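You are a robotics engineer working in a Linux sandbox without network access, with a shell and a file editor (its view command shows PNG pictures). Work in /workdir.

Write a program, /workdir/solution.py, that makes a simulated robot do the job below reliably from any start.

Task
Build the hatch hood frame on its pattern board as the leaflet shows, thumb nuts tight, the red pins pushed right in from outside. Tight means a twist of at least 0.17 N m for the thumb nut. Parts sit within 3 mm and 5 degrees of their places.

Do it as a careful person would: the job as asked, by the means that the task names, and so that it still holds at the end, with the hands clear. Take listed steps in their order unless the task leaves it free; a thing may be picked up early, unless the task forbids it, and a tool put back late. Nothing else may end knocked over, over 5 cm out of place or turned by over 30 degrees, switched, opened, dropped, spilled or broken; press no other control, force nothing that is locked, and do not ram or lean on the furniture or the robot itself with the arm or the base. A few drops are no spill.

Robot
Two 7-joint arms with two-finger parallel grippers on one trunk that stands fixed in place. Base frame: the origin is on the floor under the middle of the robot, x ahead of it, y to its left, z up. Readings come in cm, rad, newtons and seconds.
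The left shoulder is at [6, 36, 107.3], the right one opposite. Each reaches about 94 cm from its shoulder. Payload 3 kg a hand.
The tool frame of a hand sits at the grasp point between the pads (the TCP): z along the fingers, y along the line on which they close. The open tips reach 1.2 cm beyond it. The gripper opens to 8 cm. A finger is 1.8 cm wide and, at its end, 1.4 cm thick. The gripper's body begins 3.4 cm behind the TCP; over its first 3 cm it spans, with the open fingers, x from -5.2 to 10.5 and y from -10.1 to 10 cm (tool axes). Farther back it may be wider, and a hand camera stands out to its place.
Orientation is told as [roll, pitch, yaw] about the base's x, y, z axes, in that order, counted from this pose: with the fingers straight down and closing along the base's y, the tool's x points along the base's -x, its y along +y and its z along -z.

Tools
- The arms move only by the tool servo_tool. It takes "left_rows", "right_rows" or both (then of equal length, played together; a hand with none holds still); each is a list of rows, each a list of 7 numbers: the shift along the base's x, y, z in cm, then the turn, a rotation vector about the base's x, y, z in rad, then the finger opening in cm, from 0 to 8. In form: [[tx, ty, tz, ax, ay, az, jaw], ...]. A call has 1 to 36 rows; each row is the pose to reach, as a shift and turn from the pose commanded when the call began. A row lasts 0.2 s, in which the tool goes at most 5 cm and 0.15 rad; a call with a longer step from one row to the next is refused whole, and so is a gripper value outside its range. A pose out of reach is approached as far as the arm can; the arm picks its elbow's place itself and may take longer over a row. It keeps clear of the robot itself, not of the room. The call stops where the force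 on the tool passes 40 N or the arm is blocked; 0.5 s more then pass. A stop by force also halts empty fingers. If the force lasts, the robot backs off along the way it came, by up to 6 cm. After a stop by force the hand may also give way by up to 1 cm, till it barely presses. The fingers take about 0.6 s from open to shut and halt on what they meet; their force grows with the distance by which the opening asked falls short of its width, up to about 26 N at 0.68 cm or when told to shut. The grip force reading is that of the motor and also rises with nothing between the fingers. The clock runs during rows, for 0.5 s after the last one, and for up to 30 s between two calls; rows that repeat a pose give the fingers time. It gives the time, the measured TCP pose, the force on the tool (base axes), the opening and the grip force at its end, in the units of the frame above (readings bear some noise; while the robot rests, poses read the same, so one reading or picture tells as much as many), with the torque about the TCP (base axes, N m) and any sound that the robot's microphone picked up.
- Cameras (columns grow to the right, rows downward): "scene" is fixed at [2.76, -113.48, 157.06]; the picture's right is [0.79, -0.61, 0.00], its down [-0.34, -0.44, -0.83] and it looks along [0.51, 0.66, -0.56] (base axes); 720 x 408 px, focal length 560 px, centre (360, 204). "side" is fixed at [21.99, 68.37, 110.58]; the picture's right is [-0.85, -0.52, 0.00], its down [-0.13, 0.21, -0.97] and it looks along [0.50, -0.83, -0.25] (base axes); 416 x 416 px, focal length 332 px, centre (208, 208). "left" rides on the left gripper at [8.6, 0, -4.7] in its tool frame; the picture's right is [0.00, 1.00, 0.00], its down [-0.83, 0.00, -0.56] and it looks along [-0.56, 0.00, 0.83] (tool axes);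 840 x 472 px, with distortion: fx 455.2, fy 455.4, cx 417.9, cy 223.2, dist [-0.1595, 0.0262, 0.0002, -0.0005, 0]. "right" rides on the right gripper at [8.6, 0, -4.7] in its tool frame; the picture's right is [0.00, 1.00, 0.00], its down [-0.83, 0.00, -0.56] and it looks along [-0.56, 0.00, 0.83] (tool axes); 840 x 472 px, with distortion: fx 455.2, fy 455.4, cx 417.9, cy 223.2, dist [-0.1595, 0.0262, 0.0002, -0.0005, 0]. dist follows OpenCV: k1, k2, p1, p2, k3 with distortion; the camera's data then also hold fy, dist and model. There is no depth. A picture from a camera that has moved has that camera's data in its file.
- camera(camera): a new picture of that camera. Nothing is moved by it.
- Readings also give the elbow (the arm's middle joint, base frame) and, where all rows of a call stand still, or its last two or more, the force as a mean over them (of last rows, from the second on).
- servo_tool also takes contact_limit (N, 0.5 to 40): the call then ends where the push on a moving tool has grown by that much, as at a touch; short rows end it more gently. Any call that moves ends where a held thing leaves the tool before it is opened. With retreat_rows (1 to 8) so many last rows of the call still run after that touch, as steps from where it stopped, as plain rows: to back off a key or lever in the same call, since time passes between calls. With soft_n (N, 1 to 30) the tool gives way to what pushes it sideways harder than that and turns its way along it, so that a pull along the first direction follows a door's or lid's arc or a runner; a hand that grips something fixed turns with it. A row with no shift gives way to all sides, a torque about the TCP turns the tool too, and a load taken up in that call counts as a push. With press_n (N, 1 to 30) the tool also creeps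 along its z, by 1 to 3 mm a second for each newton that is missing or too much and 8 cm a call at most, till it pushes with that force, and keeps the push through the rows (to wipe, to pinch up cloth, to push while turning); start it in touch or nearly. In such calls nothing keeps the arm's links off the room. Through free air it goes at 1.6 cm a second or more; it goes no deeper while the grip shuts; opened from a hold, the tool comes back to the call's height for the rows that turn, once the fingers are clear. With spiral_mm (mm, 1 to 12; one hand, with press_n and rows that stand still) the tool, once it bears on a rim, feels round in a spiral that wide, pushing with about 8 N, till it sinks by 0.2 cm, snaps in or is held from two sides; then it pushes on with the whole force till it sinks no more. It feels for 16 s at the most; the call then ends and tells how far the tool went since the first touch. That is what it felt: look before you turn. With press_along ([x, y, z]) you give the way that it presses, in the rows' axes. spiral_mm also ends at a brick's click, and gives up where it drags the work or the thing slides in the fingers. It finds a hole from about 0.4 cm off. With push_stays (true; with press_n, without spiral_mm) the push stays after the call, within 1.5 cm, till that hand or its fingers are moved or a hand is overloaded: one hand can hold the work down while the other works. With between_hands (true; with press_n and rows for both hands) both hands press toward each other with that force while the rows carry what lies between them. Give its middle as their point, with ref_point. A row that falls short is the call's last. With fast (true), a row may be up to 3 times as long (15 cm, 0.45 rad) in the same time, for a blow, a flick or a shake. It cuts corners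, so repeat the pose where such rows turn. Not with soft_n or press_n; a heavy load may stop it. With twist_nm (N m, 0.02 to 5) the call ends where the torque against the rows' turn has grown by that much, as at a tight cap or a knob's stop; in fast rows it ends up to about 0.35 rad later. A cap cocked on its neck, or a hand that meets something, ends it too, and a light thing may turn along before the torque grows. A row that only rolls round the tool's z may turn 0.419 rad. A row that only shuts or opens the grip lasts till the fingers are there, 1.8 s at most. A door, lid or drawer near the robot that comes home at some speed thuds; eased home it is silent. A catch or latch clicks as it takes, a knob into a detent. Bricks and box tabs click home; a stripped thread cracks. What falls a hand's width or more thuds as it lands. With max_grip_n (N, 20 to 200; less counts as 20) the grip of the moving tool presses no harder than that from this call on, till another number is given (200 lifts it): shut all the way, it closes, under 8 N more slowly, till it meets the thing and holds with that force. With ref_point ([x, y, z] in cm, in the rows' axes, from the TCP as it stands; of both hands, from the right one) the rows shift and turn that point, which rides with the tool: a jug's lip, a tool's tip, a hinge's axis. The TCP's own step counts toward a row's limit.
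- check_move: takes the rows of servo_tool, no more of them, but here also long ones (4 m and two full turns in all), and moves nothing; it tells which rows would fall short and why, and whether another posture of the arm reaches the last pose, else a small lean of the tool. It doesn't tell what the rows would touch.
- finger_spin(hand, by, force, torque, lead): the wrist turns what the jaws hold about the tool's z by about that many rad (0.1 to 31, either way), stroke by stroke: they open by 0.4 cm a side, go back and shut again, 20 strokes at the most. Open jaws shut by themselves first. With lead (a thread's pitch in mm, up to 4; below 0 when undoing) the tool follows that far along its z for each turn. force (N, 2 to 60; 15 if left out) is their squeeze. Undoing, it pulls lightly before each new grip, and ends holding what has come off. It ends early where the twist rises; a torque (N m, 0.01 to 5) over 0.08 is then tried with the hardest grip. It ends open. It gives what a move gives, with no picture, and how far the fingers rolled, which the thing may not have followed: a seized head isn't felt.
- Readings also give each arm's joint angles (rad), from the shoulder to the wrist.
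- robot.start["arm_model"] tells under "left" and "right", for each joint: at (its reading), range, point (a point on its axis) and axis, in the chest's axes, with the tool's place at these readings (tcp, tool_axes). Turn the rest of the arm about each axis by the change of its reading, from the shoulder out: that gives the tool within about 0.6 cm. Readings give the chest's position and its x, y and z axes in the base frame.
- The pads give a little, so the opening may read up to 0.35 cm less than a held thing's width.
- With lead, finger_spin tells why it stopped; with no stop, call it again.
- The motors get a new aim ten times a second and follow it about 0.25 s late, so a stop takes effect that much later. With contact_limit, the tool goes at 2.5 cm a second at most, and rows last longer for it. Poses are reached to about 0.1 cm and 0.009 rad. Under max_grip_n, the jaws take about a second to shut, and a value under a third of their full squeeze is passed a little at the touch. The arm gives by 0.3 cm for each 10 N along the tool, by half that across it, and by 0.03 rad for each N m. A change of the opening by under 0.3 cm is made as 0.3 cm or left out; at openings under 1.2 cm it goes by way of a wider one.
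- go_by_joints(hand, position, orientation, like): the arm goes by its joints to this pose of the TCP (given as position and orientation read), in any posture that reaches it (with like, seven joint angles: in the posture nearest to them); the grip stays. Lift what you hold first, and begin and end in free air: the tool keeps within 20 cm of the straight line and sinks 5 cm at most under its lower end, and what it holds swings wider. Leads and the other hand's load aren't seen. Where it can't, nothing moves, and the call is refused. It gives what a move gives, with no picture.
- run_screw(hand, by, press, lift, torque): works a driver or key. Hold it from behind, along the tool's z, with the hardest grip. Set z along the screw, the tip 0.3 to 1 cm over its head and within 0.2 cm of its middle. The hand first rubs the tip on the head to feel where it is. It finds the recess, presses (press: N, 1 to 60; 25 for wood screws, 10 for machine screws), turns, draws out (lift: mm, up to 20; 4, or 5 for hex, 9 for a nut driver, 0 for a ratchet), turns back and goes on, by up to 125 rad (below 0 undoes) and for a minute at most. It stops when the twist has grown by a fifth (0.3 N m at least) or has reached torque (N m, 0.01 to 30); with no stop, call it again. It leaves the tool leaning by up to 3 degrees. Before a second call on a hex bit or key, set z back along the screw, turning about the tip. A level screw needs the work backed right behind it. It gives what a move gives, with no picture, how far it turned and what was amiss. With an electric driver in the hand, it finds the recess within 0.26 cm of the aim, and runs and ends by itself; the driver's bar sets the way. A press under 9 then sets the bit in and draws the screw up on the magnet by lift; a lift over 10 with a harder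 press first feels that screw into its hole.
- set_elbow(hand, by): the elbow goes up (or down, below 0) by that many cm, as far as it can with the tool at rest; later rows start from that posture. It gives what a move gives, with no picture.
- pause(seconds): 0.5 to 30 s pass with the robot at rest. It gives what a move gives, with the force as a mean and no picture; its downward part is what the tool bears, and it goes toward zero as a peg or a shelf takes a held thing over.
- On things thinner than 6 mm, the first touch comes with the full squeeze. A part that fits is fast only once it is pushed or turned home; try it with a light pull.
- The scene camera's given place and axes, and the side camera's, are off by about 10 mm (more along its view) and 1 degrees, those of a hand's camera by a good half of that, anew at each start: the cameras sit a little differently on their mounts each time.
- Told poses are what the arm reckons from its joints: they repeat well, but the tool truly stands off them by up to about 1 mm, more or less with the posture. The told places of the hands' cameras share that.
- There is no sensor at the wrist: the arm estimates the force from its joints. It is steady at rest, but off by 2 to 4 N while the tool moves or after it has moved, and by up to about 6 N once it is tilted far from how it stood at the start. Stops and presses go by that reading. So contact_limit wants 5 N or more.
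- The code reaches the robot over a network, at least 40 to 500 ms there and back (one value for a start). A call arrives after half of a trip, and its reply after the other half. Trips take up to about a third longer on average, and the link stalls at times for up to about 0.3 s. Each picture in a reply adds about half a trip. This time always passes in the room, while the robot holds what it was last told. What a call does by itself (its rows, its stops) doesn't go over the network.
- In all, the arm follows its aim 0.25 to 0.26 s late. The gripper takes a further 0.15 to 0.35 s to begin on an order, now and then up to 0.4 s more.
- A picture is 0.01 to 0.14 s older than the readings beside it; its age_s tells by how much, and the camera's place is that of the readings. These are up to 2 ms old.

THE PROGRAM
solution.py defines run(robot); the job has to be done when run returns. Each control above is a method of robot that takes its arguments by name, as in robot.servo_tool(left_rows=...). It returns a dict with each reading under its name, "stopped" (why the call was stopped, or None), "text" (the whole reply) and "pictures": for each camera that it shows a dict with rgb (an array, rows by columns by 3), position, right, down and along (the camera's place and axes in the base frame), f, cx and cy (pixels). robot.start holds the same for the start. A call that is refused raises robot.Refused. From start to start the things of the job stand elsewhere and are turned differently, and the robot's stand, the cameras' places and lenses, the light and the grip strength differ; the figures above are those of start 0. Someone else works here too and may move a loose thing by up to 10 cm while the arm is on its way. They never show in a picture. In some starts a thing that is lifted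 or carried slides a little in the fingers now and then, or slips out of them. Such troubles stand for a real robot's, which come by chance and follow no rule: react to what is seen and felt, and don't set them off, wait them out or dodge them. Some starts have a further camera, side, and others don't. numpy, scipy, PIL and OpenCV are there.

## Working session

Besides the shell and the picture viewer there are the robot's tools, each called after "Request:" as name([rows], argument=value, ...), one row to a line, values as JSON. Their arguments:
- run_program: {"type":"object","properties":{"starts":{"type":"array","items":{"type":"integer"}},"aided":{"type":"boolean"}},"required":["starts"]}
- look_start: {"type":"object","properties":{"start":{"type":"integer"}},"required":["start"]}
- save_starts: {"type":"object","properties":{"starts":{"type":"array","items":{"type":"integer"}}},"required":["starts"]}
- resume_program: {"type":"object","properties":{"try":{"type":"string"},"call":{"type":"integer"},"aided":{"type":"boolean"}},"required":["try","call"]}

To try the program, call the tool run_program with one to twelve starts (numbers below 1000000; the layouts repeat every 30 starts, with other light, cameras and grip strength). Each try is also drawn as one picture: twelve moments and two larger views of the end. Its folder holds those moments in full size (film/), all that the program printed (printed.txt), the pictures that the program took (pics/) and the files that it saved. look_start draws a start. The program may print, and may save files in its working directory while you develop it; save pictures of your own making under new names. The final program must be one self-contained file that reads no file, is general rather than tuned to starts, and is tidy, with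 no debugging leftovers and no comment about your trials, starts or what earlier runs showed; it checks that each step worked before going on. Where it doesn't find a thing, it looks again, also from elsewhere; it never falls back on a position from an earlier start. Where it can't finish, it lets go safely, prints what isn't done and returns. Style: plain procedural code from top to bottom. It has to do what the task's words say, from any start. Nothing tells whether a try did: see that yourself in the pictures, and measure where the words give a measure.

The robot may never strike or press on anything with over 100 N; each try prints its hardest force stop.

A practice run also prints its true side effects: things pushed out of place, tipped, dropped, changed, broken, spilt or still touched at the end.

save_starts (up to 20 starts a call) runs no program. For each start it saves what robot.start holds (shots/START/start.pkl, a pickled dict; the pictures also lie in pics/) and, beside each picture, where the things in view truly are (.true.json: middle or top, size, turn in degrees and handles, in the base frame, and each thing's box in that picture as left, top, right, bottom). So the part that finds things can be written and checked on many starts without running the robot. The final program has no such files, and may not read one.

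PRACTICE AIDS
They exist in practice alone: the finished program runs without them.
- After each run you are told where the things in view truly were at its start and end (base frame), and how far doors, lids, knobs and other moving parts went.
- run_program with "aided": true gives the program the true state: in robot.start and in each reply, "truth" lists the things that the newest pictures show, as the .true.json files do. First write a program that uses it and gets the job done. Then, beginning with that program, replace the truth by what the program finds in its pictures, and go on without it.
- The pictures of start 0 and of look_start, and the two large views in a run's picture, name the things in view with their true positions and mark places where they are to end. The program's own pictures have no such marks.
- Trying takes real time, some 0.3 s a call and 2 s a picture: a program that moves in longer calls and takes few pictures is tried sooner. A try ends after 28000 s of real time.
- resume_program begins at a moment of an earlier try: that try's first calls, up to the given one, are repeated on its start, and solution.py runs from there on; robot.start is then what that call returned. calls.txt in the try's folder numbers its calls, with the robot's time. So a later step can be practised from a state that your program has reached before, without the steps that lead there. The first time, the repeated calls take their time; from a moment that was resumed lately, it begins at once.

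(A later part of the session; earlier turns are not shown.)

```bash
cd /workdir && ls && wc -l src/* && cat build.py && cat ed.py
```

```text
ba0.py
build.py
calls.py
devkit.py
devlib.py
ed.py
exp
fit0.py
lib.py
mont.py
pics
runs
shots
show.py
simworld.py
solution.py
src
start0
t1.py
t10.py
t11.py
t12.py
t13.py
t14.py
t15.py
t16.py
t17.py
t18.py
t19.py
t2.py
t20.py
t21.py
t22.py
t23.py
t24.py
t3.py
t4.py
t5.py
t6.py
t7.py
t8.py
t9.py
tmp
truth.py
tune.py
vis0.py
  273 src/1_shapes.py
  279 src/2_vision.py
  105 src/3_arms.py
  175 src/4_moves.py
  179 src/5_looking.py
  155 src/6_planning.py
  169 src/7_survey.py
  232 src/8_handling.py
  130 src/9_job.py
 1697 total
import sys,glob,base64,re,pickle
src=''.join(open(f).read() for f in sorted(glob.glob('/workdir/src/[0-9]*.py')))
args=sys.argv[1:]
if args:
    state=[a for a in args if a.endswith('.pkl')]
    src=src.replace('def run(robot):','def real_run(robot):')+open('/workdir/devkit.py').read()+''.join(open(f).read() for f in args if f.endswith('.py'))
    if state:
        src+='_STATE=%r\n'%base64.b64encode(open(state[0],'rb').read()); print('resume at call',pickle.load(open(state[0],'rb'))[3:])
else:
    src=re.sub(r'(?m)^ *(note|save_state|show_truth)\(.*\n','',src)
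open('/workdir/solution.py','w').write(src)
compile(src,'solution.py','exec'); print(len(src.splitlines()),'lines')
def sub(f,a,b,n=1):
    f='/workdir/'+f; s=open(f).read(); assert a in s,(f,a); open(f,'w').write(s.replace(a,b,n))
def fn(f,name,new):
    """replace a top-level def"""
    import re
    f='/workdir/'+f; s=open(f).read(); m=re.search(r'(?ms)^def %s\(.*?(?=^\S|\Z)'%name,s.replace('\n\n\n','\n\n\n')); assert m,name
    old=m.group(0); tail=old[len(old.rstrip('\n')):]
    open(f,'w').write(s[:m.start()]+new.strip('\n')+tail+s[m.end():])
```

```bash
cd /workdir && cat src/1_shapes.py src/2_vision.py
```

```text
"""Builds the hatch hood frame: pads, deck mounts, thumb nuts, bows, pins and battens.

Parts are found and measured by fitting their edges in the pictures of the hand cameras.
Lengths are in cm, angles in rad, and poses are 4 x 4 matrices in the base frame.
"""
import itertools

import cv2
import numpy as np
from numpy import pi
from numpy.linalg import inv, norm
from scipy.spatial.transform import Rotation

X, Y, Z = np.eye(3)
HANDS = ("right", "left")
OTHER = {"right": "left", "left": "right"}


# ---------------------------------------------------------------- poses

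def unit(v):
    return v / np.sqrt((v * v).sum(-1, keepdims=True) + 1e-18)


def cross(a, b):
    """As np.cross, but quicker."""
    a, b = np.asarray(a).T, np.asarray(b).T
    return np.array([a[1] * b[2] - a[2] * b[1], a[2] * b[0] - a[0] * b[2], a[0] * b[1] - a[1] * b[0]]).T


def rigid(shift=(0, 0, 0), turn=(0, 0, 0)):
    pose = np.eye(4)
    pose[:3, :3] = cv2.Rodrigues(np.array(turn, float))[0]
    pose[:3, 3] = shift
    return pose


def flat(x, y, z, yaw=0.0):
    return rigid((x, y, z), (0, 0, yaw))


def frame(origin, z_axis, y_hint=None):
    """The pose at origin with this z axis and its y axis nearest to the hint."""
    z = unit(np.array(z_axis, float))
    if y_hint is None:
        y_hint = Y if abs(z[1]) < 0.9 else X
    x = unit(cross(y_hint, z))
    pose = np.eye(4)
    pose[:3] = np.array([x, cross(z, x), z, origin]).T
    return pose


def shifted(pose, shift):
    return rigid(shift) @ pose


def turned(pose, turn, about):
    return rigid(about) @ rigid(turn=turn) @ rigid(-np.asarray(about)) @ pose


def transform(pose, points):
    return np.asarray(points, float) @ pose[:3, :3].T + pose[:3, 3]


def turn_between(start, end):
    return Rotation.from_matrix(end[:3, :3] @ start[:3, :3].T).as_rotvec()


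def between_poses(a, b, share):
    return shifted(turned(a, share * turn_between(a, b), a[:3, 3]), share * (b[:3, 3] - a[:3, 3]))


def distance(a, b):
    return norm(a[:3, 3] - b[:3, 3])


def yaw_of(pose):
    return np.arctan2(pose[1, 0], pose[0, 0])


def wrap(angle):
    return (angle + pi) % (2 * pi) - pi


# ---------------------------------------------------------------- shapes
# A shape holds edge samples (point, tangent, the normals of both faces, and a signed radius
# where the edge is the contour of a rod) and solids (pose, half sizes, round or not).

def shape(edges=(), solids=()):
    return {"edges": np.vstack([np.zeros((0, 13)), *edges]), "solids": list(solids)}


def join(*shapes):
    return shape([s["edges"] for s in shapes], [solid for s in shapes for solid in s["solids"]])


def placed(pose, body):
    edges = body["edges"].copy()
    edges[:, :12] = (edges[:, :12].reshape(-1, 3) @ pose[:3, :3].T).reshape(-1, 12)
    edges[:, :3] += pose[:3, 3]
    return shape([edges], [(pose @ at, half, is_round) for at, half, is_round in body["solids"]])


def segment(a, b, face, other_face, radius=0.0):
    a, b = np.array(a, float), np.array(b, float)
    length = norm(b - a)
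    count = int(max(1, min(length / 0.14, 12), length / 0.4))
    points = a + np.outer((np.arange(count) + 0.5) / count, b - a)
    return np.c_[points, np.tile(np.r_[unit(b - a), face, other_face, radius], (count, 1))]


def circle(centre, axis, radius, walled=False):
    at = frame(centre, axis)
    angles = np.linspace(0, 2 * pi, int(max(24, 30 * radius)), endpoint=False)
    radial = np.outer(np.cos(angles), at[:3, 0]) + np.outer(np.sin(angles), at[:3, 1])
    face = np.tile(at[:3, 2], (len(angles), 1))
    return np.c_[at[:3, 3] + radius * radial, cross(face, radial), face,
                 radial if walled else face, 0 * angles]


def prism_edges(corners, z0, z1):
    corners = np.array(corners, float)
    following = np.roll(corners, -1, axis=0)
    sides = unit(cross(np.c_[following - corners, np.zeros(len(corners))], Z))
    edges = []
    for k, (a, b) in enumerate(zip(corners, following)):
        edges += [segment([*a, z0], [*a, z1], sides[k - 1], sides[k]),
                  segment([*a, z1], [*b, z1], sides[k], Z),
                  segment([*a, z0], [*b, z0], sides[k], -Z)]
    return edges


def box_solid(xs, ys, zs):
    low, high = np.sort([xs, ys, zs], axis=1).T
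    return rigid((low + high) / 2), (high - low) / 2, False


def rod_solid(a, b, radius):
    a, b = np.array(a, float), np.array(b, float)
    return frame((a + b) / 2, b - a), np.array([radius, radius, norm(b - a) / 2]), True


def box(xs, ys, zs):
    (x0, x1), (y0, y1) = sorted(xs), sorted(ys)
    return shape(prism_edges([(x0, y0), (x1, y0), (x1, y1), (x0, y1)], *zs), [box_solid(xs, ys, zs)])


def rod(a, b, radius, caps=(False, True)):
    axis = np.subtract(b, a)
    edges = [segment(a, b, Z, Z, side * radius) for side in (1, -1)]
    edges += [circle(end, side * axis, radius, walled=True)
              for end, side, shown in zip((a, b), (-1, 1), caps) if shown]
    return shape(edges, [rod_solid(a, b, radius)])


def hole(centre, axis, radius):
    return shape([circle(centre, axis, radius)])


def surface_points(body, step=0.45):
    """Points all over the solids of a shape, to keep the arms away from."""
    clouds = []
    for at, half, is_round in body["solids"]:
        spacing = max(step, np.sort(half)[1] / 16)
        grid = np.stack(np.meshgrid(*[np.linspace(-1, 1, int(2 * h / spacing) + 2) for h in half]), -1)
        grid = grid[np.abs(grid).max(-1) == 1]
        if is_round:
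            grid[:, :2] = unit(grid[:, :2]) * np.abs(grid[:, :2]).max(1, keepdims=True)
        clouds.append(transform(at, grid * half))
    return np.vstack(clouds)


# ---------------------------------------------------------------- the kit

SIGNS = (1, -1)
CORNERS = list(itertools.product(SIGNS, SIGNS))
BOARD_THICKNESS, PAD_THICKNESS, PLATE_THICKNESS = 1.2, 1.2, 0.5
STUD_X, STUD_Y, STUD_HEIGHT = 5.8, 13.0, 3.0
FORK_OFFSET, FORK_HALF_WIDTH, PIN_HEIGHT = 5.2, 0.94, 2.2
BOW_HEIGHT, PEG_SPACING = 15.0, 5.5
NUT_HEIGHT, PIN_LENGTH, PIN_RADIUS = 2.0, 2.38, 0.74


def board_shape():
    pieces = [box((-13.5, 13.5), (-17, 17), (-BOARD_THICKNESS, 0))]
    for grow in (-0.06, 0.06):
        line = [(sx * 8.19 + (1.48 + grow) * np.cos(a), sy * 7.98 + (1.48 + grow) * np.sin(a), 0)
                for k, (sx, sy) in enumerate([(1, 1), (-1, 1), (-1, -1), (1, -1)])
                for a in np.linspace(k * pi / 2, (k + 1) * pi / 2, 5)]
        pieces.append(shape([segment(line[k - 1], line[k], Z, Z) for k in range(len(line))]))
    for sx, sy in CORNERS:
        x, y = sx * STUD_X, sy * STUD_Y
        pieces += [hole((sx * 12.2, sy * 9.0, 0.02), Z, 0.39), rod((x, y, 0), (x, y, STUD_HEIGHT), 0.26)]
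    return join(*pieces)


def pad_shape():
    top = PAD_THICKNESS
    return join(box((-13.2, 13.2), (-1.8, 1.8), (0, top)),
                *[hole((s * STUD_X, 0, top), Z, 0.345) for s in SIGNS],
                *[rod((s * 8.3, 0, top), (s * 8.3, 0, 1.9), 0.25) for s in SIGNS])


def mount_shape():
    """The origin lies under the stud hole, and x points to the fork."""
    top, fork = PLATE_THICKNESS, FORK_OFFSET
    pieces = [box((-1.4, 6.8), (-1.4, 1.4), (0, top)), hole((0, 0, top), Z, 0.345), hole((2.5, 0, top), Z, 0.345)]
    for s in SIGNS:
        pieces += [box((fork - 1.36, fork + 1.36), (s * 0.47, s * FORK_HALF_WIDTH), (top, 3.28)),
                   box((fork + s * 1.06, fork + s * 1.36), (-0.47, 0.47), (top, 1.6)),
                   hole((fork, s * FORK_HALF_WIDTH, PIN_HEIGHT), s * Y, 0.36),
                   hole((fork, s * 0.47, PIN_HEIGHT), -s * Y, 0.36)]
    return join(*pieces)


def nut_shape():
    knob, bore = rod((0, 0, 0.8), (0, 0, NUT_HEIGHT), 1.16, caps=(True, True)), NUT_HEIGHT - 0.1
    return join(shape([knob["edges"]], [rod_solid((0, 0, 0.8), (0, 0, bore), 1.16)]), rod((0, 0, 0), (0, 0, 0.8), 0.72, caps=(True, False)),
                hole((0, 0, NUT_HEIGHT), Z, 0.42), hole((0, 0, bore), Z, 0.32))


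def bow_shape():
    """The origin lies midway between the feet, and y runs from foot to foot."""
    bend, top = 5.0, BOW_HEIGHT
    pieces = [rod((0, bend - STUD_Y, top), (0, STUD_Y - bend, top), 1.09, caps=(False, False))]
    for s in SIGNS:
        y = s * STUD_Y
        arc = [(0, y - s * bend * (1 - np.cos(a)), top - bend * (1 - np.sin(a))) for a in np.linspace(0, pi / 2, 11)]
        line = [(0, y, 6.4)] + arc
        pieces += [rod(a, b, 1.09, caps=(False, False)) for a, b in zip(line, line[1:])]
        pieces += [rod((0, y, 3.85), (0, y, 6.35), 1.39), box((-1, 1), (y - 0.4, y + 0.4), (0, 3.2)),
                   hole((0, y + 0.4, 1.7), Y, 0.36), hole((0, y - 0.4, 1.7), -Y, 0.36)]
    pieces += [rod((0, k * PEG_SPACING, top + 1.1), (0, k * PEG_SPACING, top + 2.55), 0.27) for k in (-1, 0, 1)]
    return join(*pieces)


def pin_shape():
    """The origin lies on the face of the collar, and x points to the tip."""
    octagon = [(0.8 * np.cos(a), 0.8 * np.sin(a)) for a in np.arange(0.5, 8) * pi / 4]
    along_x = frame((0, 0, 0), X, Z)
    pieces = [rod((0, 0, 0), (PIN_LENGTH, 0, 0), 0.25), rod((-1.0, 0, 0), (-0.31, 0, 0), 0.545, caps=(False, False))]
    for back, front in ((-0.31, 0.0), (-2.55, -1.0)):
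        solid = rod_solid((0, 0, back), (0, 0, front), PIN_RADIUS - 0.02)
        pieces.append(placed(along_x, shape(prism_edges(octagon, back, front), [solid])))
    return join(*pieces)


def batten_shape():
    return join(box((-12.8, 12.8), (-1, 1), (0, 1.05)), *[hole((s * 11, 0, 1.05), Z, 0.395) for s in SIGNS])


def rack_shape():
    pieces = [box((-15.0, 15.0), (-5.66, 5.66), (0, 0.8))]
    for sx, sy in CORNERS:
        pieces += [box((sx * 11.9, sx * 14.1), (sy * 1.89, sy * 5.31), (0.8, 2.6)),
                   hole((sx * 6.0, sy * 4.46, 0.82), Z, 0.39)]
    return join(*pieces)


def weight_shape():
    """The red weight, which is no part of the job."""
    return join(rod((0, 0, 0), (0, 0, 1.4), 3.7, caps=(True, True)), rod((0, 0, 1.4), (0, 0, 3.8), 1.1), rod((0, 0, 3.8), (0, 0, 5.4), 1.5))


def leaflet_shape():
    """The leaning leaflet, from its lower edge."""
    return placed(rigid(turn=0.53 * Y), box((0, 0.6), (-21.2, 21.2), (0, 31.5)))


SHAPES = {"board": board_shape(), "pad": pad_shape(), "mount": mount_shape(), "nut": nut_shape(),
          "bow": bow_shape(), "pin": pin_shape(), "batten": batten_shape(), "rack": rack_shape(), "weight": weight_shape(),
          "leaflet": leaflet_shape(), "unseen": join(*[box((-20, 20), (s * 28, s * 55), (0, 19)) for s in SIGNS])}
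CLOUDS = {kind: surface_points(body) for kind, body in SHAPES.items()}


# ---------------------------------------------------------------- edges in pictures
# A view holds a picture, its lens, the camera's pose ("eye"), the solids of the robot that may
# hide things ("arms"), and perhaps a mask of the pixels that are to be heeded ("open").

def make_view(picture):
    axes = Rotation.from_matrix(np.column_stack([picture[k] for k in ("right", "down", "along")]))
    told = rigid(picture["position"], axes.as_rotvec())
    return {"image": picture["rgb"], "told": told, "eye": told, "arms": [], "open": None,
            "focal": np.array([picture["f"], picture.get("fy", picture["f"])]),
            "centre": np.array([picture["cx"], picture["cy"]]),
            "dist": np.array(picture.get("dist", np.zeros(5)), float)}


def smoothed(view):
    return cv2.GaussianBlur(view["image"].astype(np.float32), (0, 0), 0.7)


def project(view, points):
    """Pixels of points that are given in the camera's frame."""
    depth = np.maximum(points[..., 2], 0.5)
    x, y = np.clip(points[..., 0] / depth, -3, 3), np.clip(points[..., 1] / depth, -3, 3)
    k1, k2, p1, p2, k3 = view["dist"]
    r = x * x + y * y
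    gain = 1 + r * (k1 + r * (k2 + r * k3))
    bent = np.stack([x * gain + 2 * p1 * x * y + p2 * (r + 2 * x * x),
                     y * gain + 2 * p2 * x * y + p1 * (r + 2 * y * y)], -1)
    return bent * view["focal"] + view["centre"]


def in_picture(view, points, border=4):
    pixels = project(view, points)
    size = np.array(view["image"].shape[1::-1])
    return (points[..., 2] > 1) & (pixels > border).all(-1) & (pixels < size - border).all(-1)


def sample(image, pixels):
    pixels = pixels.astype(np.float32)
    return cv2.remap(image, pixels[..., 0], pixels[..., 1], cv2.INTER_CUBIC, borderMode=cv2.BORDER_REPLICATE)


def heeded(view, pixels):
    return 1.0 if view["open"] is None else sample(view["open"], pixels)


def hidden(points, eye, solids, grow):
    """Which points have one of the solids between them and the eye."""
    result = np.zeros(len(points), bool)
    if not solids or not len(points):
        return result
    sight = unit(points - eye)
    for at, half, is_round in solids:
        middle = at[:3, 3] - eye
        near = np.flatnonzero(~result & (middle @ middle - (sight @ middle) ** 2 < (norm(half) + 0.3) ** 2))
        if not len(near):
            continue
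        start = (points[near] - at[:3, 3]) @ at[:3, :3]
        way = (eye - points[near]) @ at[:3, :3] + 1e-9
        limits = np.array([(s * (half + grow) - start) / way for s in SIGNS])
        enter, leave = limits.min(0).max(1), limits.max(0).min(1)
        if is_round:
            a, b = (way[:, :2] ** 2).sum(1), (start[:, :2] * way[:, :2]).sum(1)
            root = np.sqrt(np.maximum(b * b - a * ((start[:, :2] ** 2).sum(1) - (half[0] + grow) ** 2), 0))
            enter, leave = np.maximum(enter, (-b - root) / a), np.minimum(leave, (-b + root) / a)
        result[near] = np.maximum(enter, 0.03 / norm(way, axis=1) * (grow > 0)) < np.minimum(leave, 1)
    return result


def outline(body, eye):
    """Points and tangents of the edges that a shape shows to an eye in its own frame."""
    edges = body["edges"]
    points, tangents, radius = edges[:, :3].copy(), edges[:, 3:6], edges[:, 12:]
    sight = eye - points
    facing = ((sight * edges[:, 6:9]).sum(1) > 0) | ((sight * edges[:, 9:12]).sum(1) > 0) | (radius[:, 0] != 0)
    across = sight - tangents * (sight * tangents).sum(1, keepdims=True)
    ratio = np.minimum(np.abs(radius) / np.maximum(norm(across, axis=1, keepdims=True), 1e-6), 1)
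    points += np.abs(radius) * ratio * unit(across) + radius * np.sqrt(1 - ratio ** 2) * cross(tangents, unit(across))
    facing &= norm(across, axis=1) > 0.15 * norm(sight, axis=1)
    points, tangents = points[facing], tangents[facing]
    free = ~hidden(points, eye, body["solids"], -0.03)
    return points[free], tangents[free]


def visible_edges(view, body, pose, blockers):
    """The outline of a shape, in its own frame, without what the picture misses or other things hide."""
    to_camera = inv(view["eye"]) @ pose
    points, tangents = outline(body, inv(to_camera)[:3, 3])
    keep = np.flatnonzero(in_picture(view, transform(to_camera, points)))
    world, eye = transform(pose, points[keep]), view["eye"][:3, 3]
    keep = keep[~(hidden(world, eye, view["arms"], 0.08) | hidden(world, eye, blockers, -0.08))]
    keep = keep[np.linspace(0, len(keep) - 1, min(len(keep), 700)).astype(int)]
    return points[keep], tangents[keep]


def edge_candidates(view, points, tangents, reach):
    """Across each expected edge: the normal in the picture, and the offset and strength of the edges there."""
    pixels = project(view, points)
    along = unit(project(view, points + 0.01 * tangents) - pixels)
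    normal = along[:, ::-1] * (-1, 1)
    steps = np.arange(-reach - 1, reach + 2.0)
    line = pixels[:, None] + steps[:, None] * normal[:, None]
    image = smoothed(view)
    gradients = (cv2.Scharr(image, -1, dx, 1 - dx, scale=1 / 96) for dx in (1, 0))
    gx, gy = (sum(sample(g, line + k * along[:, None]) for k in (-1.5, 0, 1.5)) for g in gradients)
    across, lengthwise = (((gx * d[:, :1, None] + gy * d[:, 1:, None]) ** 2).mean(2) for d in (normal, along))
    strength = np.maximum(across - 3 * lengthwise, 0) / (across + lengthwise + 9) * heeded(view, line)
    before, here, after = (np.log(across[:, k:k + len(steps) - 2] + 1e-3) for k in range(3))
    peak = (here >= before) & (here > after)
    offsets = steps[1:-1] + peak * 0.5 * (before - after) / np.minimum(before - 2 * here + after, -1e-6)
    return normal, offsets, strength[:, 1:-1] * peak


def settle(x, jacobian, offsets, strength, widths):
    """Draws the parameters to the nearest edges, ever more narrowly. Returns them and each point's match."""
    rows = np.arange(len(offsets))
    for width in widths:
        misses = offsets - (jacobian @ x)[:, None]
        weights = strength / (1 + (misses / width) ** 2) ** 2
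        best = weights.argmax(1)
        weighted = jacobian.T * weights[rows, best] / (2.0 + width ** 2)
        x = np.linalg.solve(weighted @ jacobian + np.eye(len(x)), weighted @ offsets[rows, best])
    return x, (strength * np.exp(-0.5 * ((offsets - (jacobian @ x)[:, None]) / 1.1) ** 2)).max(1)


def promising_starts(jacobian, offsets, strength, reach):
    """Among random parameters, a few distinct ones that put the outline near many edges."""
    trials = np.random.default_rng(0).normal(size=(2500, jacobian.shape[1]))
    nearness = cv2.GaussianBlur(cv2.dilate(strength.astype(np.float32), np.ones((1, 1 + 2 * (reach // 12 + 1)))), (5, 1), 0)
    nearness = np.pad(nearness, ((0, 0), (1, 1)))
    rows = np.arange(0, len(offsets), 1 + len(offsets) // 500)
    shifts = trials @ jacobian[rows].T + offsets[rows, reach]
    columns = np.clip(np.rint(shifts - 2 * offsets[rows, reach]).astype(int) + reach + 1, 0, 2 * reach + 2)
    starts = []
    for k in np.argsort(-nearness[rows, columns].sum(1))[:80]:
        if len(starts) < 8 and all(np.abs(shifts[k] - shifts[j]).mean() > 0.08 * reach for j in starts):
            starts.append(k)
    return list(trials[starts])


def fit(body, views, place, spread, blockers=()):
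    """Finds the parameters that lay a shape's outline on the edges in the views.

    place(parameters) gives the shape's pose as each view has it; the parameters are expected
    within about spread of zero. Also returns the share of the outline that met an edge, and
    the number of outline points in sight.
    """
    spread = np.array(spread, float)
    x, match = np.zeros(len(spread)), np.zeros(0)
    for stage in range(3):
        def to_cameras(at):
            return [inv(view["eye"]) @ pose for view, pose in zip(views, place(at * spread))]

        poses, nudged = to_cameras(x), [to_cameras(x + 0.01 * e) for e in np.eye(len(x))]
        seen = []
        for k, view in enumerate(views):
            points, tangents = visible_edges(view, body, view["eye"] @ poses[k], blockers)
            if len(points) >= 5:
                here = transform(poses[k], points)
                flow = [project(view, transform(other[k], points)) - project(view, here) for other in nudged]
                seen.append((view, here, tangents @ poses[k][:3, :3].T, np.stack(flow, -1) / 0.01))
        if not seen:
            return x * spread, 0.0, 0
        typical = np.median(np.concatenate([norm(flow, axis=(1, 2)) for *_, flow in seen]))
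        reach = int(np.clip(2.2 * typical, 5, (60, 9, 5)[stage]))
        found = [edge_candidates(view, points, tangents, reach) for view, points, tangents, _ in seen]
        jacobian = np.vstack([np.einsum("ni,nik->nk", f[0], s[3]) for f, s in zip(found, seen)])
        offsets, strength = (np.vstack([f[k] for f in found]) for k in (1, 2))
        offsets += (jacobian @ x)[:, None]
        fine = [2.0, 1.5, 1.2, 1.0, 1.0]
        results = [settle(x, jacobian, offsets, strength, fine)]
        if stage < 2:
            results.append(settle(x, jacobian, offsets, strength, [*np.geomspace(reach, 2.5, 7), *fine]))
        if stage == 0 and reach > 5:
            results += [settle(start, jacobian, offsets, strength, [2 + reach / 10, 2.5, *fine])
                        for start in promising_starts(jacobian, offsets, strength, reach)]
        x, match = max(results, key=lambda r: r[1].sum() - 0.3 * r[0] @ r[0])
    return x * spread, float(match.mean()), len(match)


def fit_pose(body, views, guess, spread, blockers=(), axes=np.eye(4)):
    """Refines a pose by shifts along, and turns about, axes that are given in the shape's own frame."""
    free = np.flatnonzero(spread)

    def pose_for(values):
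        change = np.zeros(6)
        change[free] = values
        return guess @ axes @ rigid(change[:3], change[3:]) @ inv(axes)

    values, quality, count = fit(body, views, lambda v: [pose_for(v)] * len(views), np.array(spread)[free], blockers)
    return pose_for(values), quality, count


# ---------------------------------------------------------------- searching the bench

def edge_map(views, area, height, scale):
    """The edges that the views agree on at one height, seen from above, by their doubled angle."""
    xs, ys = (np.arange(low + 1.5 / scale, high, 4 / scale) for low, high in area)
    grid = np.stack(np.meshgrid(xs, ys, [height], indexing="ij"), -1)[:, :, 0]
    total = np.zeros((4 * len(xs), 4 * len(ys), 3), np.float32)
    for view in views:
        points = transform(inv(view["eye"]), grid)
        usable = in_picture(view, points)
        usable[usable] = ~hidden(grid[usable], view["eye"][:3, 3], view["arms"], 0.3)
        j, i, columns, rows = cv2.boundingRect(usable.astype(np.uint8))
        if min(columns, rows) > 2:
            coarse = np.dstack([project(view, points), usable * np.minimum(1, (40 / norm(points, axis=2)) ** 3)])
            fine = cv2.resize(coarse[i:i + rows, j:j + columns].astype(np.float32), None, fx=4, fy=4)
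            weight = cv2.erode(fine[..., 2], np.ones((5, 5)), borderValue=0) * heeded(view, fine[..., :2])
            image = sample(smoothed(view), fine[..., :2])
            gx, gy = (cv2.Scharr(image, -1, dx, 1 - dx, scale=1 / 32) for dx in (0, 1))
            xx, yy, xy = (cv2.transform(a * b, np.ones((1, 3)) / 3) for a, b in ((gx, gx), (gy, gy), (gx, gy)))
            total[4 * i:4 * (i + rows), 4 * j:4 * (j + columns)] += np.dstack([xx - yy, 2 * xy, xx + yy + 60]) * (weight / (xx + yy + 60))[..., None]
    return total[..., :2] / np.maximum(total[..., 2:], 0.5)


def search(body, views, area, base, yaws, count, scale=7):
    """The likeliest poses of a shape that rests at height base, with their scores."""
    points, tangents = outline(body, 1000 * Z)
    levels = np.round(points[:, 2], 1)
    common = [z for z in np.unique(levels) if np.mean(levels == z) > 0.15]
    maps = {z: edge_map(views, area, base + z, scale) for z in common}
    half = int(norm(points[:, :2], axis=1).max() * scale) + 2
    best, which = -np.inf, 0
    for number, yaw in enumerate(yaws):
        score = 0
        for z in common:
            cells = np.rint(transform(flat(0, 0, 0, yaw), points[levels == z])[:, :2] * scale).astype(int) + half
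            doubled = 2 * (np.arctan2(tangents[levels == z, 1], tangents[levels == z, 0]) + yaw + pi / 2)
            for k, wave in enumerate((np.cos, np.sin)):
                kernel = np.zeros((2 * half + 1, 2 * half + 1), np.float32)
                np.add.at(kernel, tuple(cells.T), wave(doubled))
                score = score + cv2.filter2D(maps[z][..., k], -1, kernel, borderType=cv2.BORDER_CONSTANT)
        score /= np.isin(levels, common).sum()
        best, which = np.maximum(best, score), np.where(score > best, number, which)
    found = []
    for _ in range(count):
        i, j = np.unravel_index(best.argmax(), best.shape)
        found.append((flat(area[0][0] + i / scale, area[1][0] + j / scale, base, yaws[which[i, j]]), float(best[i, j])))
        cv2.circle(best, (int(j), int(i)), int(1.2 * scale), -1, -1)
    return found


def edge_volume(views, area, heights, scale):
    """For each of eight directions, from 0 to 4, how clear an edge the views show at or next to each height and place."""
    doubled = np.arange(8) * pi / 4
    layers = []
    for height in heights:
        strength = edge_map(views, area, height, scale) @ np.float32([np.cos(doubled), np.sin(doubled)])
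        layers.append(cv2.dilate(np.clip(6 * strength, 0, 4).astype(np.uint8), np.ones((3, 3)))[::2, ::2])
    return np.ascontiguousarray(np.transpose(layers, (3, 0, 1, 2)))


def search_tilted(body, views, area, levels, tilts, yaws, scale):
    """For each tilt, the likeliest poses of a shape whose lowest point lies between two levels, with their scores."""
    cell, rise, cloud = 2 / scale, 2.8 / scale, surface_points(body)
    middle = cloud.mean(0)
    rim = int(norm(cloud - middle, axis=1).max() / cell) + 2
    tallest = max(np.ptp(cloud @ tilt[2, :3]) for tilt in tilts)
    volume = edge_volume(views, area, np.arange(levels[0], levels[1] + tallest + 3 * rise, rise), scale)
    size = (int((levels[1] - levels[0]) / rise) + 1, *volume.shape[2:])
    volume = np.pad(volume, ((0, 0), (0, 0), (rim, rim), (rim, rim)))
    found = []
    for tilt in tilts:
        lying = shifted(tilt, -transform(tilt, middle) * (1, 1, 0) - transform(tilt, cloud)[:, 2].min() * Z)
        points, tangents = outline(body, 1000 * lying[2, :3])
        chosen = np.linspace(0, len(points) - 1, 60).astype(int)
        points, tangents = transform(lying, points[chosen]), tangents[chosen] @ lying[:3, :3].T
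        peaks = []
        for yaw in yaws:
            cells = np.rint(transform(flat(0, 0, 0, yaw), points) / (cell, cell, rise)).astype(int) + (rim, rim, 0)
            directions = np.rint((np.arctan2(tangents[:, 1], tangents[:, 0]) + yaw + pi / 2) * 8 / pi).astype(int) % 8
            score = np.zeros(size, np.uint8)
            for direction, (i, j, k) in zip(directions.tolist(), cells.clip(0).tolist()):
                score += volume[direction, k:k + size[0], i:i + size[1], j:j + size[2]]
            k, i, j = np.unravel_index(score.argmax(), size)
            peaks.append((score.max() / 240, flat(area[0][0] + i * cell, area[1][0] + j * cell, levels[0] + k * rise, yaw) @ lying))
        found += sorted(peaks, key=lambda peak: -peak[0])[:3]
    return sorted(found, key=lambda peak: -peak[0])
```

```bash
cd /workdir && cat src/3_arms.py src/4_moves.py
```

```text
# ---------------------------------------------------------------- the arms

MIRRORED = {"right": 1, "left": -1}
SHOULDERS = {"right": np.array([6.0, -36.0, 107.3]), "left": np.array([6.0, 36.0, 107.3])}
UPPER_ARM, FOREARM, FOREARM_KINK, WRIST_BACK, WRIST_OFFSET = 32.66, 39.28, 0.212, 20.7, 8.8
LONGEST_SPAN = 71.4
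ROLL_MIDDLE, ROLL_RANGE = {"right": 0.785, "left": -0.785}, 2.86
FINGERS_DOWN = rigid(turn=pi * Y)
CAMERA = frame((8.6, 0, -4.75), (-0.5624, 0, 0.8269)) @ flat(0, 0, 0, pi / 2)
CAMERA_SOLIDS = [rod_solid((2.8, 0, -9.3), (8.6, 0, -6.9), 0.7), (CAMERA @ rigid(-1.05 * Z), np.array([1.5, 1.45, 1.15]), False)]
HAND_SOLIDS = {hand: [box_solid((-2.2, 2.2), (-10.1, 10.1), (-6.5, -3.4)), box_solid((-3.2, 3.2), (-10.2, 10.2), (-10.8, -6.5)),
                      box_solid((-5.2, -2.2), (-1.7, 1.7), (-8.1, -4.5)), box_solid((-1, 1), (0, 13 * side), (-11.3, -9.5)),
                      box_solid((-2.5, 2.5), (0, -8.8 * side), (-15.5, -10.8)), rod_solid((0, 0, -10.8), (0, 0, -16), 4.5)]
               for hand, side in MIRRORED.items()}


def hand_pose(position, yaw=0.0, lean=(0, 0, 0)):
    """A hand that points down with this yaw, and is then leaned by a turn about a level axis."""
    return rigid(position, lean) @ flat(0, 0, 0, yaw) @ FINGERS_DOWN


def posture(hand, pose):
    """How the arm stands with its forearm untwisted: elbow, wrist frame, span of the arm, roll of the hand, bend of the wrist."""
    shoulder, fingers = SHOULDERS[hand], pose[:3, 2]
    to_flange = pose[:3, 3] - WRIST_BACK * fingers - shoulder
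    out = unit(to_flange - fingers * (to_flange @ fingers))
    wrist = shoulder + to_flange - WRIST_OFFSET * out
    span, line = norm(wrist - shoulder), unit(wrist - shoulder)
    along = min((span ** 2 + UPPER_ARM ** 2 - FOREARM ** 2) / (2 * span), UPPER_ARM)
    elbow = shoulder + along * line - np.sqrt(UPPER_ARM ** 2 - along ** 2) * unit(fingers - line * (fingers @ line))
    roll = ROLL_MIDDLE[hand] + wrap(np.arctan2(-out @ pose[:3, 1], -out @ pose[:3, 0]) - ROLL_MIDDLE[hand])
    bend = np.arctan2((wrist - elbow) @ out, (wrist - elbow) @ fingers) - FOREARM_KINK
    return elbow, frame(wrist, fingers, cross(out, fingers)), span, roll, bend


def reachable(hand, pose, spare=0.0):
    _, wrist, span, roll, bend = posture(hand, pose)
    return (26 < span < LONGEST_SPAN - spare and abs(roll - ROLL_MIDDLE[hand]) < ROLL_RANGE - 0.2 - 0.2 * spare
            and bend > -0.3 and abs(wrist[2, 1]) < 0.88 - 0.1 * spare and wrist[2, 0] > -0.9)


def crampedness(hand, pose):
    """Grows to 1 as the upper arm comes upright, where its joints are apt to spin."""
    return np.clip((15 - norm((posture(hand, pose)[0] - SHOULDERS[hand])[:2])) / 6, 0, 1)


def grown(solids, by):
    return [(at, half + by, is_round) for at, half, is_round in solids]


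def finger_solids(opening):
    return [box_solid((-width, width), (s * opening / 2, s * (opening / 2 + thickness)), zs) for s in SIGNS
            for width, thickness, zs in ((0.9, 1.4, (-0.5, 1.2)), (1.0, 2.0, (-1.8, -0.5)), (1.05, 2.6, (-3.4, -1.8)))]


def arm_solids(hand, pose):
    """The solids from the gripper's body up to the elbow."""
    elbow, wrist, *_ = posture(hand, pose)
    centre, side, back = wrist[:3, 3], MIRRORED[hand] * wrist[:3, 1], unit(elbow - wrist[:3, 3])
    housing = box_solid((-13.2, 0), (-4.6, 4.6), (-8.2, 5.1))
    return [(pose @ at, half, is_round) for at, half, is_round in HAND_SOLIDS[hand] + CAMERA_SOLIDS] + [
        (wrist @ housing[0], *housing[1:]), rod_solid(centre - 5.6 * side, centre + 12.5 * side, 5.4),
        rod_solid(centre + 8.5 * side, centre + 5 * side + 20 * back, 4.2), rod_solid(centre + 14 * back, elbow, 6.5)]


def gap(solids, points, limit=3.0):
    """The least distance from the points to the solids, if under the limit; below zero for a point inside."""
    centres = np.array([at[:3, 3] for at, _, _ in solids])
    radii = np.array([norm(half) for _, half, _ in solids]) + limit
    if len(points):
        points = points[cv2.inRange(points[None], (centres - radii[:, None]).min(0), (centres + radii[:, None]).max(0))[0] > 0]
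    near = (points ** 2).sum(1) - 2 * centres @ points.T < (radii ** 2 - (centres ** 2).sum(1))[:, None]
    for (at, half, is_round), mask in zip(solids, near):
        if mask.any():
            local = np.abs((points[mask] - at[:3, 3]) @ at[:3, :3])
            if is_round:
                local[:, 0], local[:, 1] = np.hypot(local[:, 0], local[:, 1]), -9
            beyond = local - half
            limit = min(limit, (norm(np.maximum(beyond, 0), axis=1) + np.minimum(beyond.max(1), 0)).min())
    return limit


def lowest(solids):
    return min(at[2, 3] - (np.hypot(*at[2, :2]) * half[0] + abs(at[2, 2]) * half[2] if is_round else np.abs(at[2, :3]) @ half)
               for at, half, is_round in solids)


def yaw_and_lean(hand, pose):
    """The arguments of hand_pose for this pose, with the yaw counted within the range of the wrist."""
    axis = cross(-Z, pose[:3, 2])
    lean = unit(axis) * np.arctan2(norm(axis), -pose[2, 2])
    yaw = yaw_of(rigid(turn=-lean) @ pose @ FINGERS_DOWN)
    x, y, _ = pose[:3, 3] - SHOULDERS[hand]
    expected = np.arctan2(y, x) + posture(hand, pose)[3]
    return expected + wrap(yaw - expected), lean


def between(hand, start, end, step, turn):
    """Poses from start, which is left out, to end, at most step and turn apart."""
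    (yaw0, lean0), (yaw1, lean1) = yaw_and_lean(hand, start), yaw_and_lean(hand, end)
    count = int(max(distance(start, end) / step, (abs(yaw1 - yaw0) + norm(lean1 - lean0)) / turn)) + 1
    return [hand_pose(start[:3, 3] + t * (end[:3, 3] - start[:3, 3]), yaw0 + t * (yaw1 - yaw0), lean0 + t * (lean1 - lean0))
            for t in np.arange(1, count + 1) / count]


# ---------------------------------------------------------------- moving

rig = {}  # the robot, its latest readings, and for each hand its pose, its opening, its load and its camera's true place


class Trouble(Exception):
    """A step did not work."""


def reading(hand, name):
    return np.array(rig["readings"][f"{hand}_{name}"], float)


def read_pose(hand):
    turn = Rotation.from_euler("xyz", reading(hand, "orientation")).as_rotvec()
    return rigid(reading(hand, "position"), turn) @ FINGERS_DOWN


def tool(hand):
    return rig["pose"][hand]


def command(name, **arguments):
    try:
        reply = getattr(rig["robot"], name)(**arguments)
    except rig["robot"].Refused as refusal:
        raise Trouble(f"the robot refused a move ({refusal})") from refusal
    rig["readings"].update(reply)
    return reply


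def play(hand, poses, **options):
    """Runs the hand through the poses, a row for each. Returns whether it was stopped.

    Rows count from the pose last commanded, which is the measured one only after a stop.
    """
    for k in range(0, len(poses), 36):
        start, batch = tool(hand), poses[k:k + 36]
        rows = [[*(pose[:3, 3] - start[:3, 3]), *turn_between(start, pose), rig["opening"][hand]] for pose in batch]
        reply = command("servo_tool", **{f"{hand}_rows": np.round(rows, 4).tolist()}, **options)
        if reply["stopped"] or "out of reach" in reply["text"]:
            rig["pose"][hand] = read_pose(hand)
            return True
        rig["pose"][hand] = batch[-1]
    return False


def move(hand, *targets, step=3.0, turn=0.12, **options):
    """Straight moves from target to target."""
    poses = [tool(hand)]
    for target in targets:
        if not np.allclose(poses[-1], target):
            poses += between(hand, poses[-1], target, step, turn)
    return play(hand, poses[1:] + poses[-1:], **options)


def set_fingers(hand, opening, **options):
    rig["opening"][hand] = opening
    play(hand, [tool(hand)] * 3, **options)
    return float(reading(hand, "finger_gap"))


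# ---------------------------------------------------------------- keeping clear

things = []  # what stands on the bench: kind, pose, and whether it has been built in
bench = {}  # the height of the top, and the board


def robot_solids(hand, pose, opening):
    return [(pose @ at, half, is_round) for at, half, is_round in finger_solids(opening)] + arm_solids(hand, pose)


def clouds(left_out=None):
    """Points on all things but one."""
    return np.vstack([transform(thing["pose"], CLOUDS[thing["kind"]]) for thing in things if thing is not left_out])


def obstacles(hand, left_out=None):
    """Points on the things, and well round the other arm, also where that will lower what it holds."""
    other = OTHER[hand]
    poses = [tool(other)] + [shifted(tool(other), -4 * Z)] * bool(rig["held"][other])
    arms = [surface_points(shape(solids=grown(robot_solids(other, pose, rig["opening"][other]), 4.0)), 2.5) for pose in poses]
    return np.vstack([clouds(left_out), *arms])


def room(hand, pose, opening, points, load=()):
    """The room that is left round the arm, beyond a margin that grows from the fingers to the elbow."""
    solids = robot_solids(hand, pose, opening)
    groups = [(solids[:6], 0.05), (solids[6:-4], 0.35), (solids[-4:], 1.3)]
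    if load:
        groups.append(([(pose @ at, half, is_round) for at, half, is_round in load], 0.0))
    return min(min(gap(group, points), lowest(group) - bench["top"]) - margin for group, margin in groups)


def within_reach(hand, pose):
    """The pose, drawn toward the shoulder as far as the arm needs."""
    inward = unit((SHOULDERS[hand] - pose[:3, 3]) * (1, 1, 0))
    return shifted(pose, inward * 1.2 * max(0.0, posture(hand, pose)[2] - LONGEST_SPAN + 0.5))


def route(hand, start, goal, opening, points, load=(), fussy=True):
    """The corners of a free way from start to goal, or None. If fussy, it is the best one for length and room."""
    ends = [(pose, room(hand, pose, opening, points, load)) for pose in (start, goal)]
    known = {}

    def tightness(pose):
        key = pose.round(3).tobytes()
        if key not in known:
            left = room(hand, pose, opening, points, load) if reachable(hand, pose, -0.6) else -np.inf
            needed = min(0.3, *(min(there, 0.2) - 0.2 + 0.03 * distance(pose, end) for end, there in ends))
            too_low = bench["top"] + min(8.0, *(0.5 * distance(pose, end) for end, _ in ends)) - pose[2, 3]
            known[key] = np.inf if left < needed else max(0.0, 1.2 - left) ** 2 + 0.02 * max(0.0, too_low) + 0.05 * crampedness(hand, pose)
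        return known[key]

    def cost_of(way, limit):
        cost = 0.04 * sum(map(distance, way, way[1:]))
        for a, b in zip(way, way[1:]):
            for pose in between(hand, a, b, 1.5, 0.12) if cost < limit and not np.allclose(a, b) else ():
                cost += tightness(pose) if cost < limit else 0
        return cost

    def exits(pose):
        sideways = [shifted(pose, 7 * side) for side in (-X, X, -Y, Y)]
        return [pose, *sorted(sideways, key=lambda out: cost_of([pose, out, within_reach(hand, shifted(out, 12 * Z))], np.inf))[:2]]

    ways = [[start, goal]]
    for first, last, lift in itertools.product(exits(start), exits(goal), (0, 1.5, 3, 5, 7.5, 11, 15, 19, 24)):
        height = max(start[2, 3], goal[2, 3]) + lift
        if height < bench["top"] + 42:
            tops = [within_reach(hand, shifted(pose, (height - pose[2, 3]) * Z)) for pose in (first, last)]
            ways.append([start, first, *tops, last, goal])
    least, best = np.inf, None
    for way in sorted(ways, key=lambda way: sum(map(distance, way, way[1:]))):
        cost = cost_of(way, least)
        if cost < least:
            least, best = cost - 0.2 if fussy else 0, way[1:]
    return best


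def follow_route(hand, goal):
    held = rig["held"][hand]
    load = placed(held["in_hand"], SHAPES[held["kind"]])["solids"] if held else ()
    opening = float(reading(hand, "finger_gap")) if held else rig["opening"][hand]
    corners = route(hand, tool(hand), goal, opening, obstacles(hand, held), load)
    if corners is None:
        raise Trouble(f"there is no free way for the {hand} hand")
    if move(hand, *corners, step=2.0 if held else 3.5) or distance(read_pose(hand), goal) > 1:
        raise Trouble(f"the {hand} hand was stopped on its way")


def travel(hand, goal):
    """Takes the hand, with what it holds, to the goal by a free way.

    The clearances are reckoned with the elbow up and the upper arm not spun round, so both are put right if they have drifted.
    """
    follow_route(hand, goal)
    if abs(reading(hand, "joint angles")[0]) > 1.7:
        follow_route(hand, hand_pose((48, 1.4 * SHOULDERS[hand][1], bench["top"] + 38)))
        command("go_by_joints", hand=hand, like=[0, 0, 0, 2, 0, 1.1, 0],
                **{name: reading(hand, name).tolist() for name in ("position", "orientation")})
        rig["pose"][hand] = read_pose(hand)
        follow_route(hand, goal)
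    if norm(reading(hand, "elbow") - posture(hand, goal)[0]) > 7:
        command("set_elbow", hand=hand, by=30)


def parking_pose(hand):
    return hand_pose((60, 1.6 * SHOULDERS[hand][1], bench["top"] + 25))


def park(hand):
    if distance(tool(hand), parking_pose(hand)) > 1:
        travel(hand, parking_pose(hand))
```

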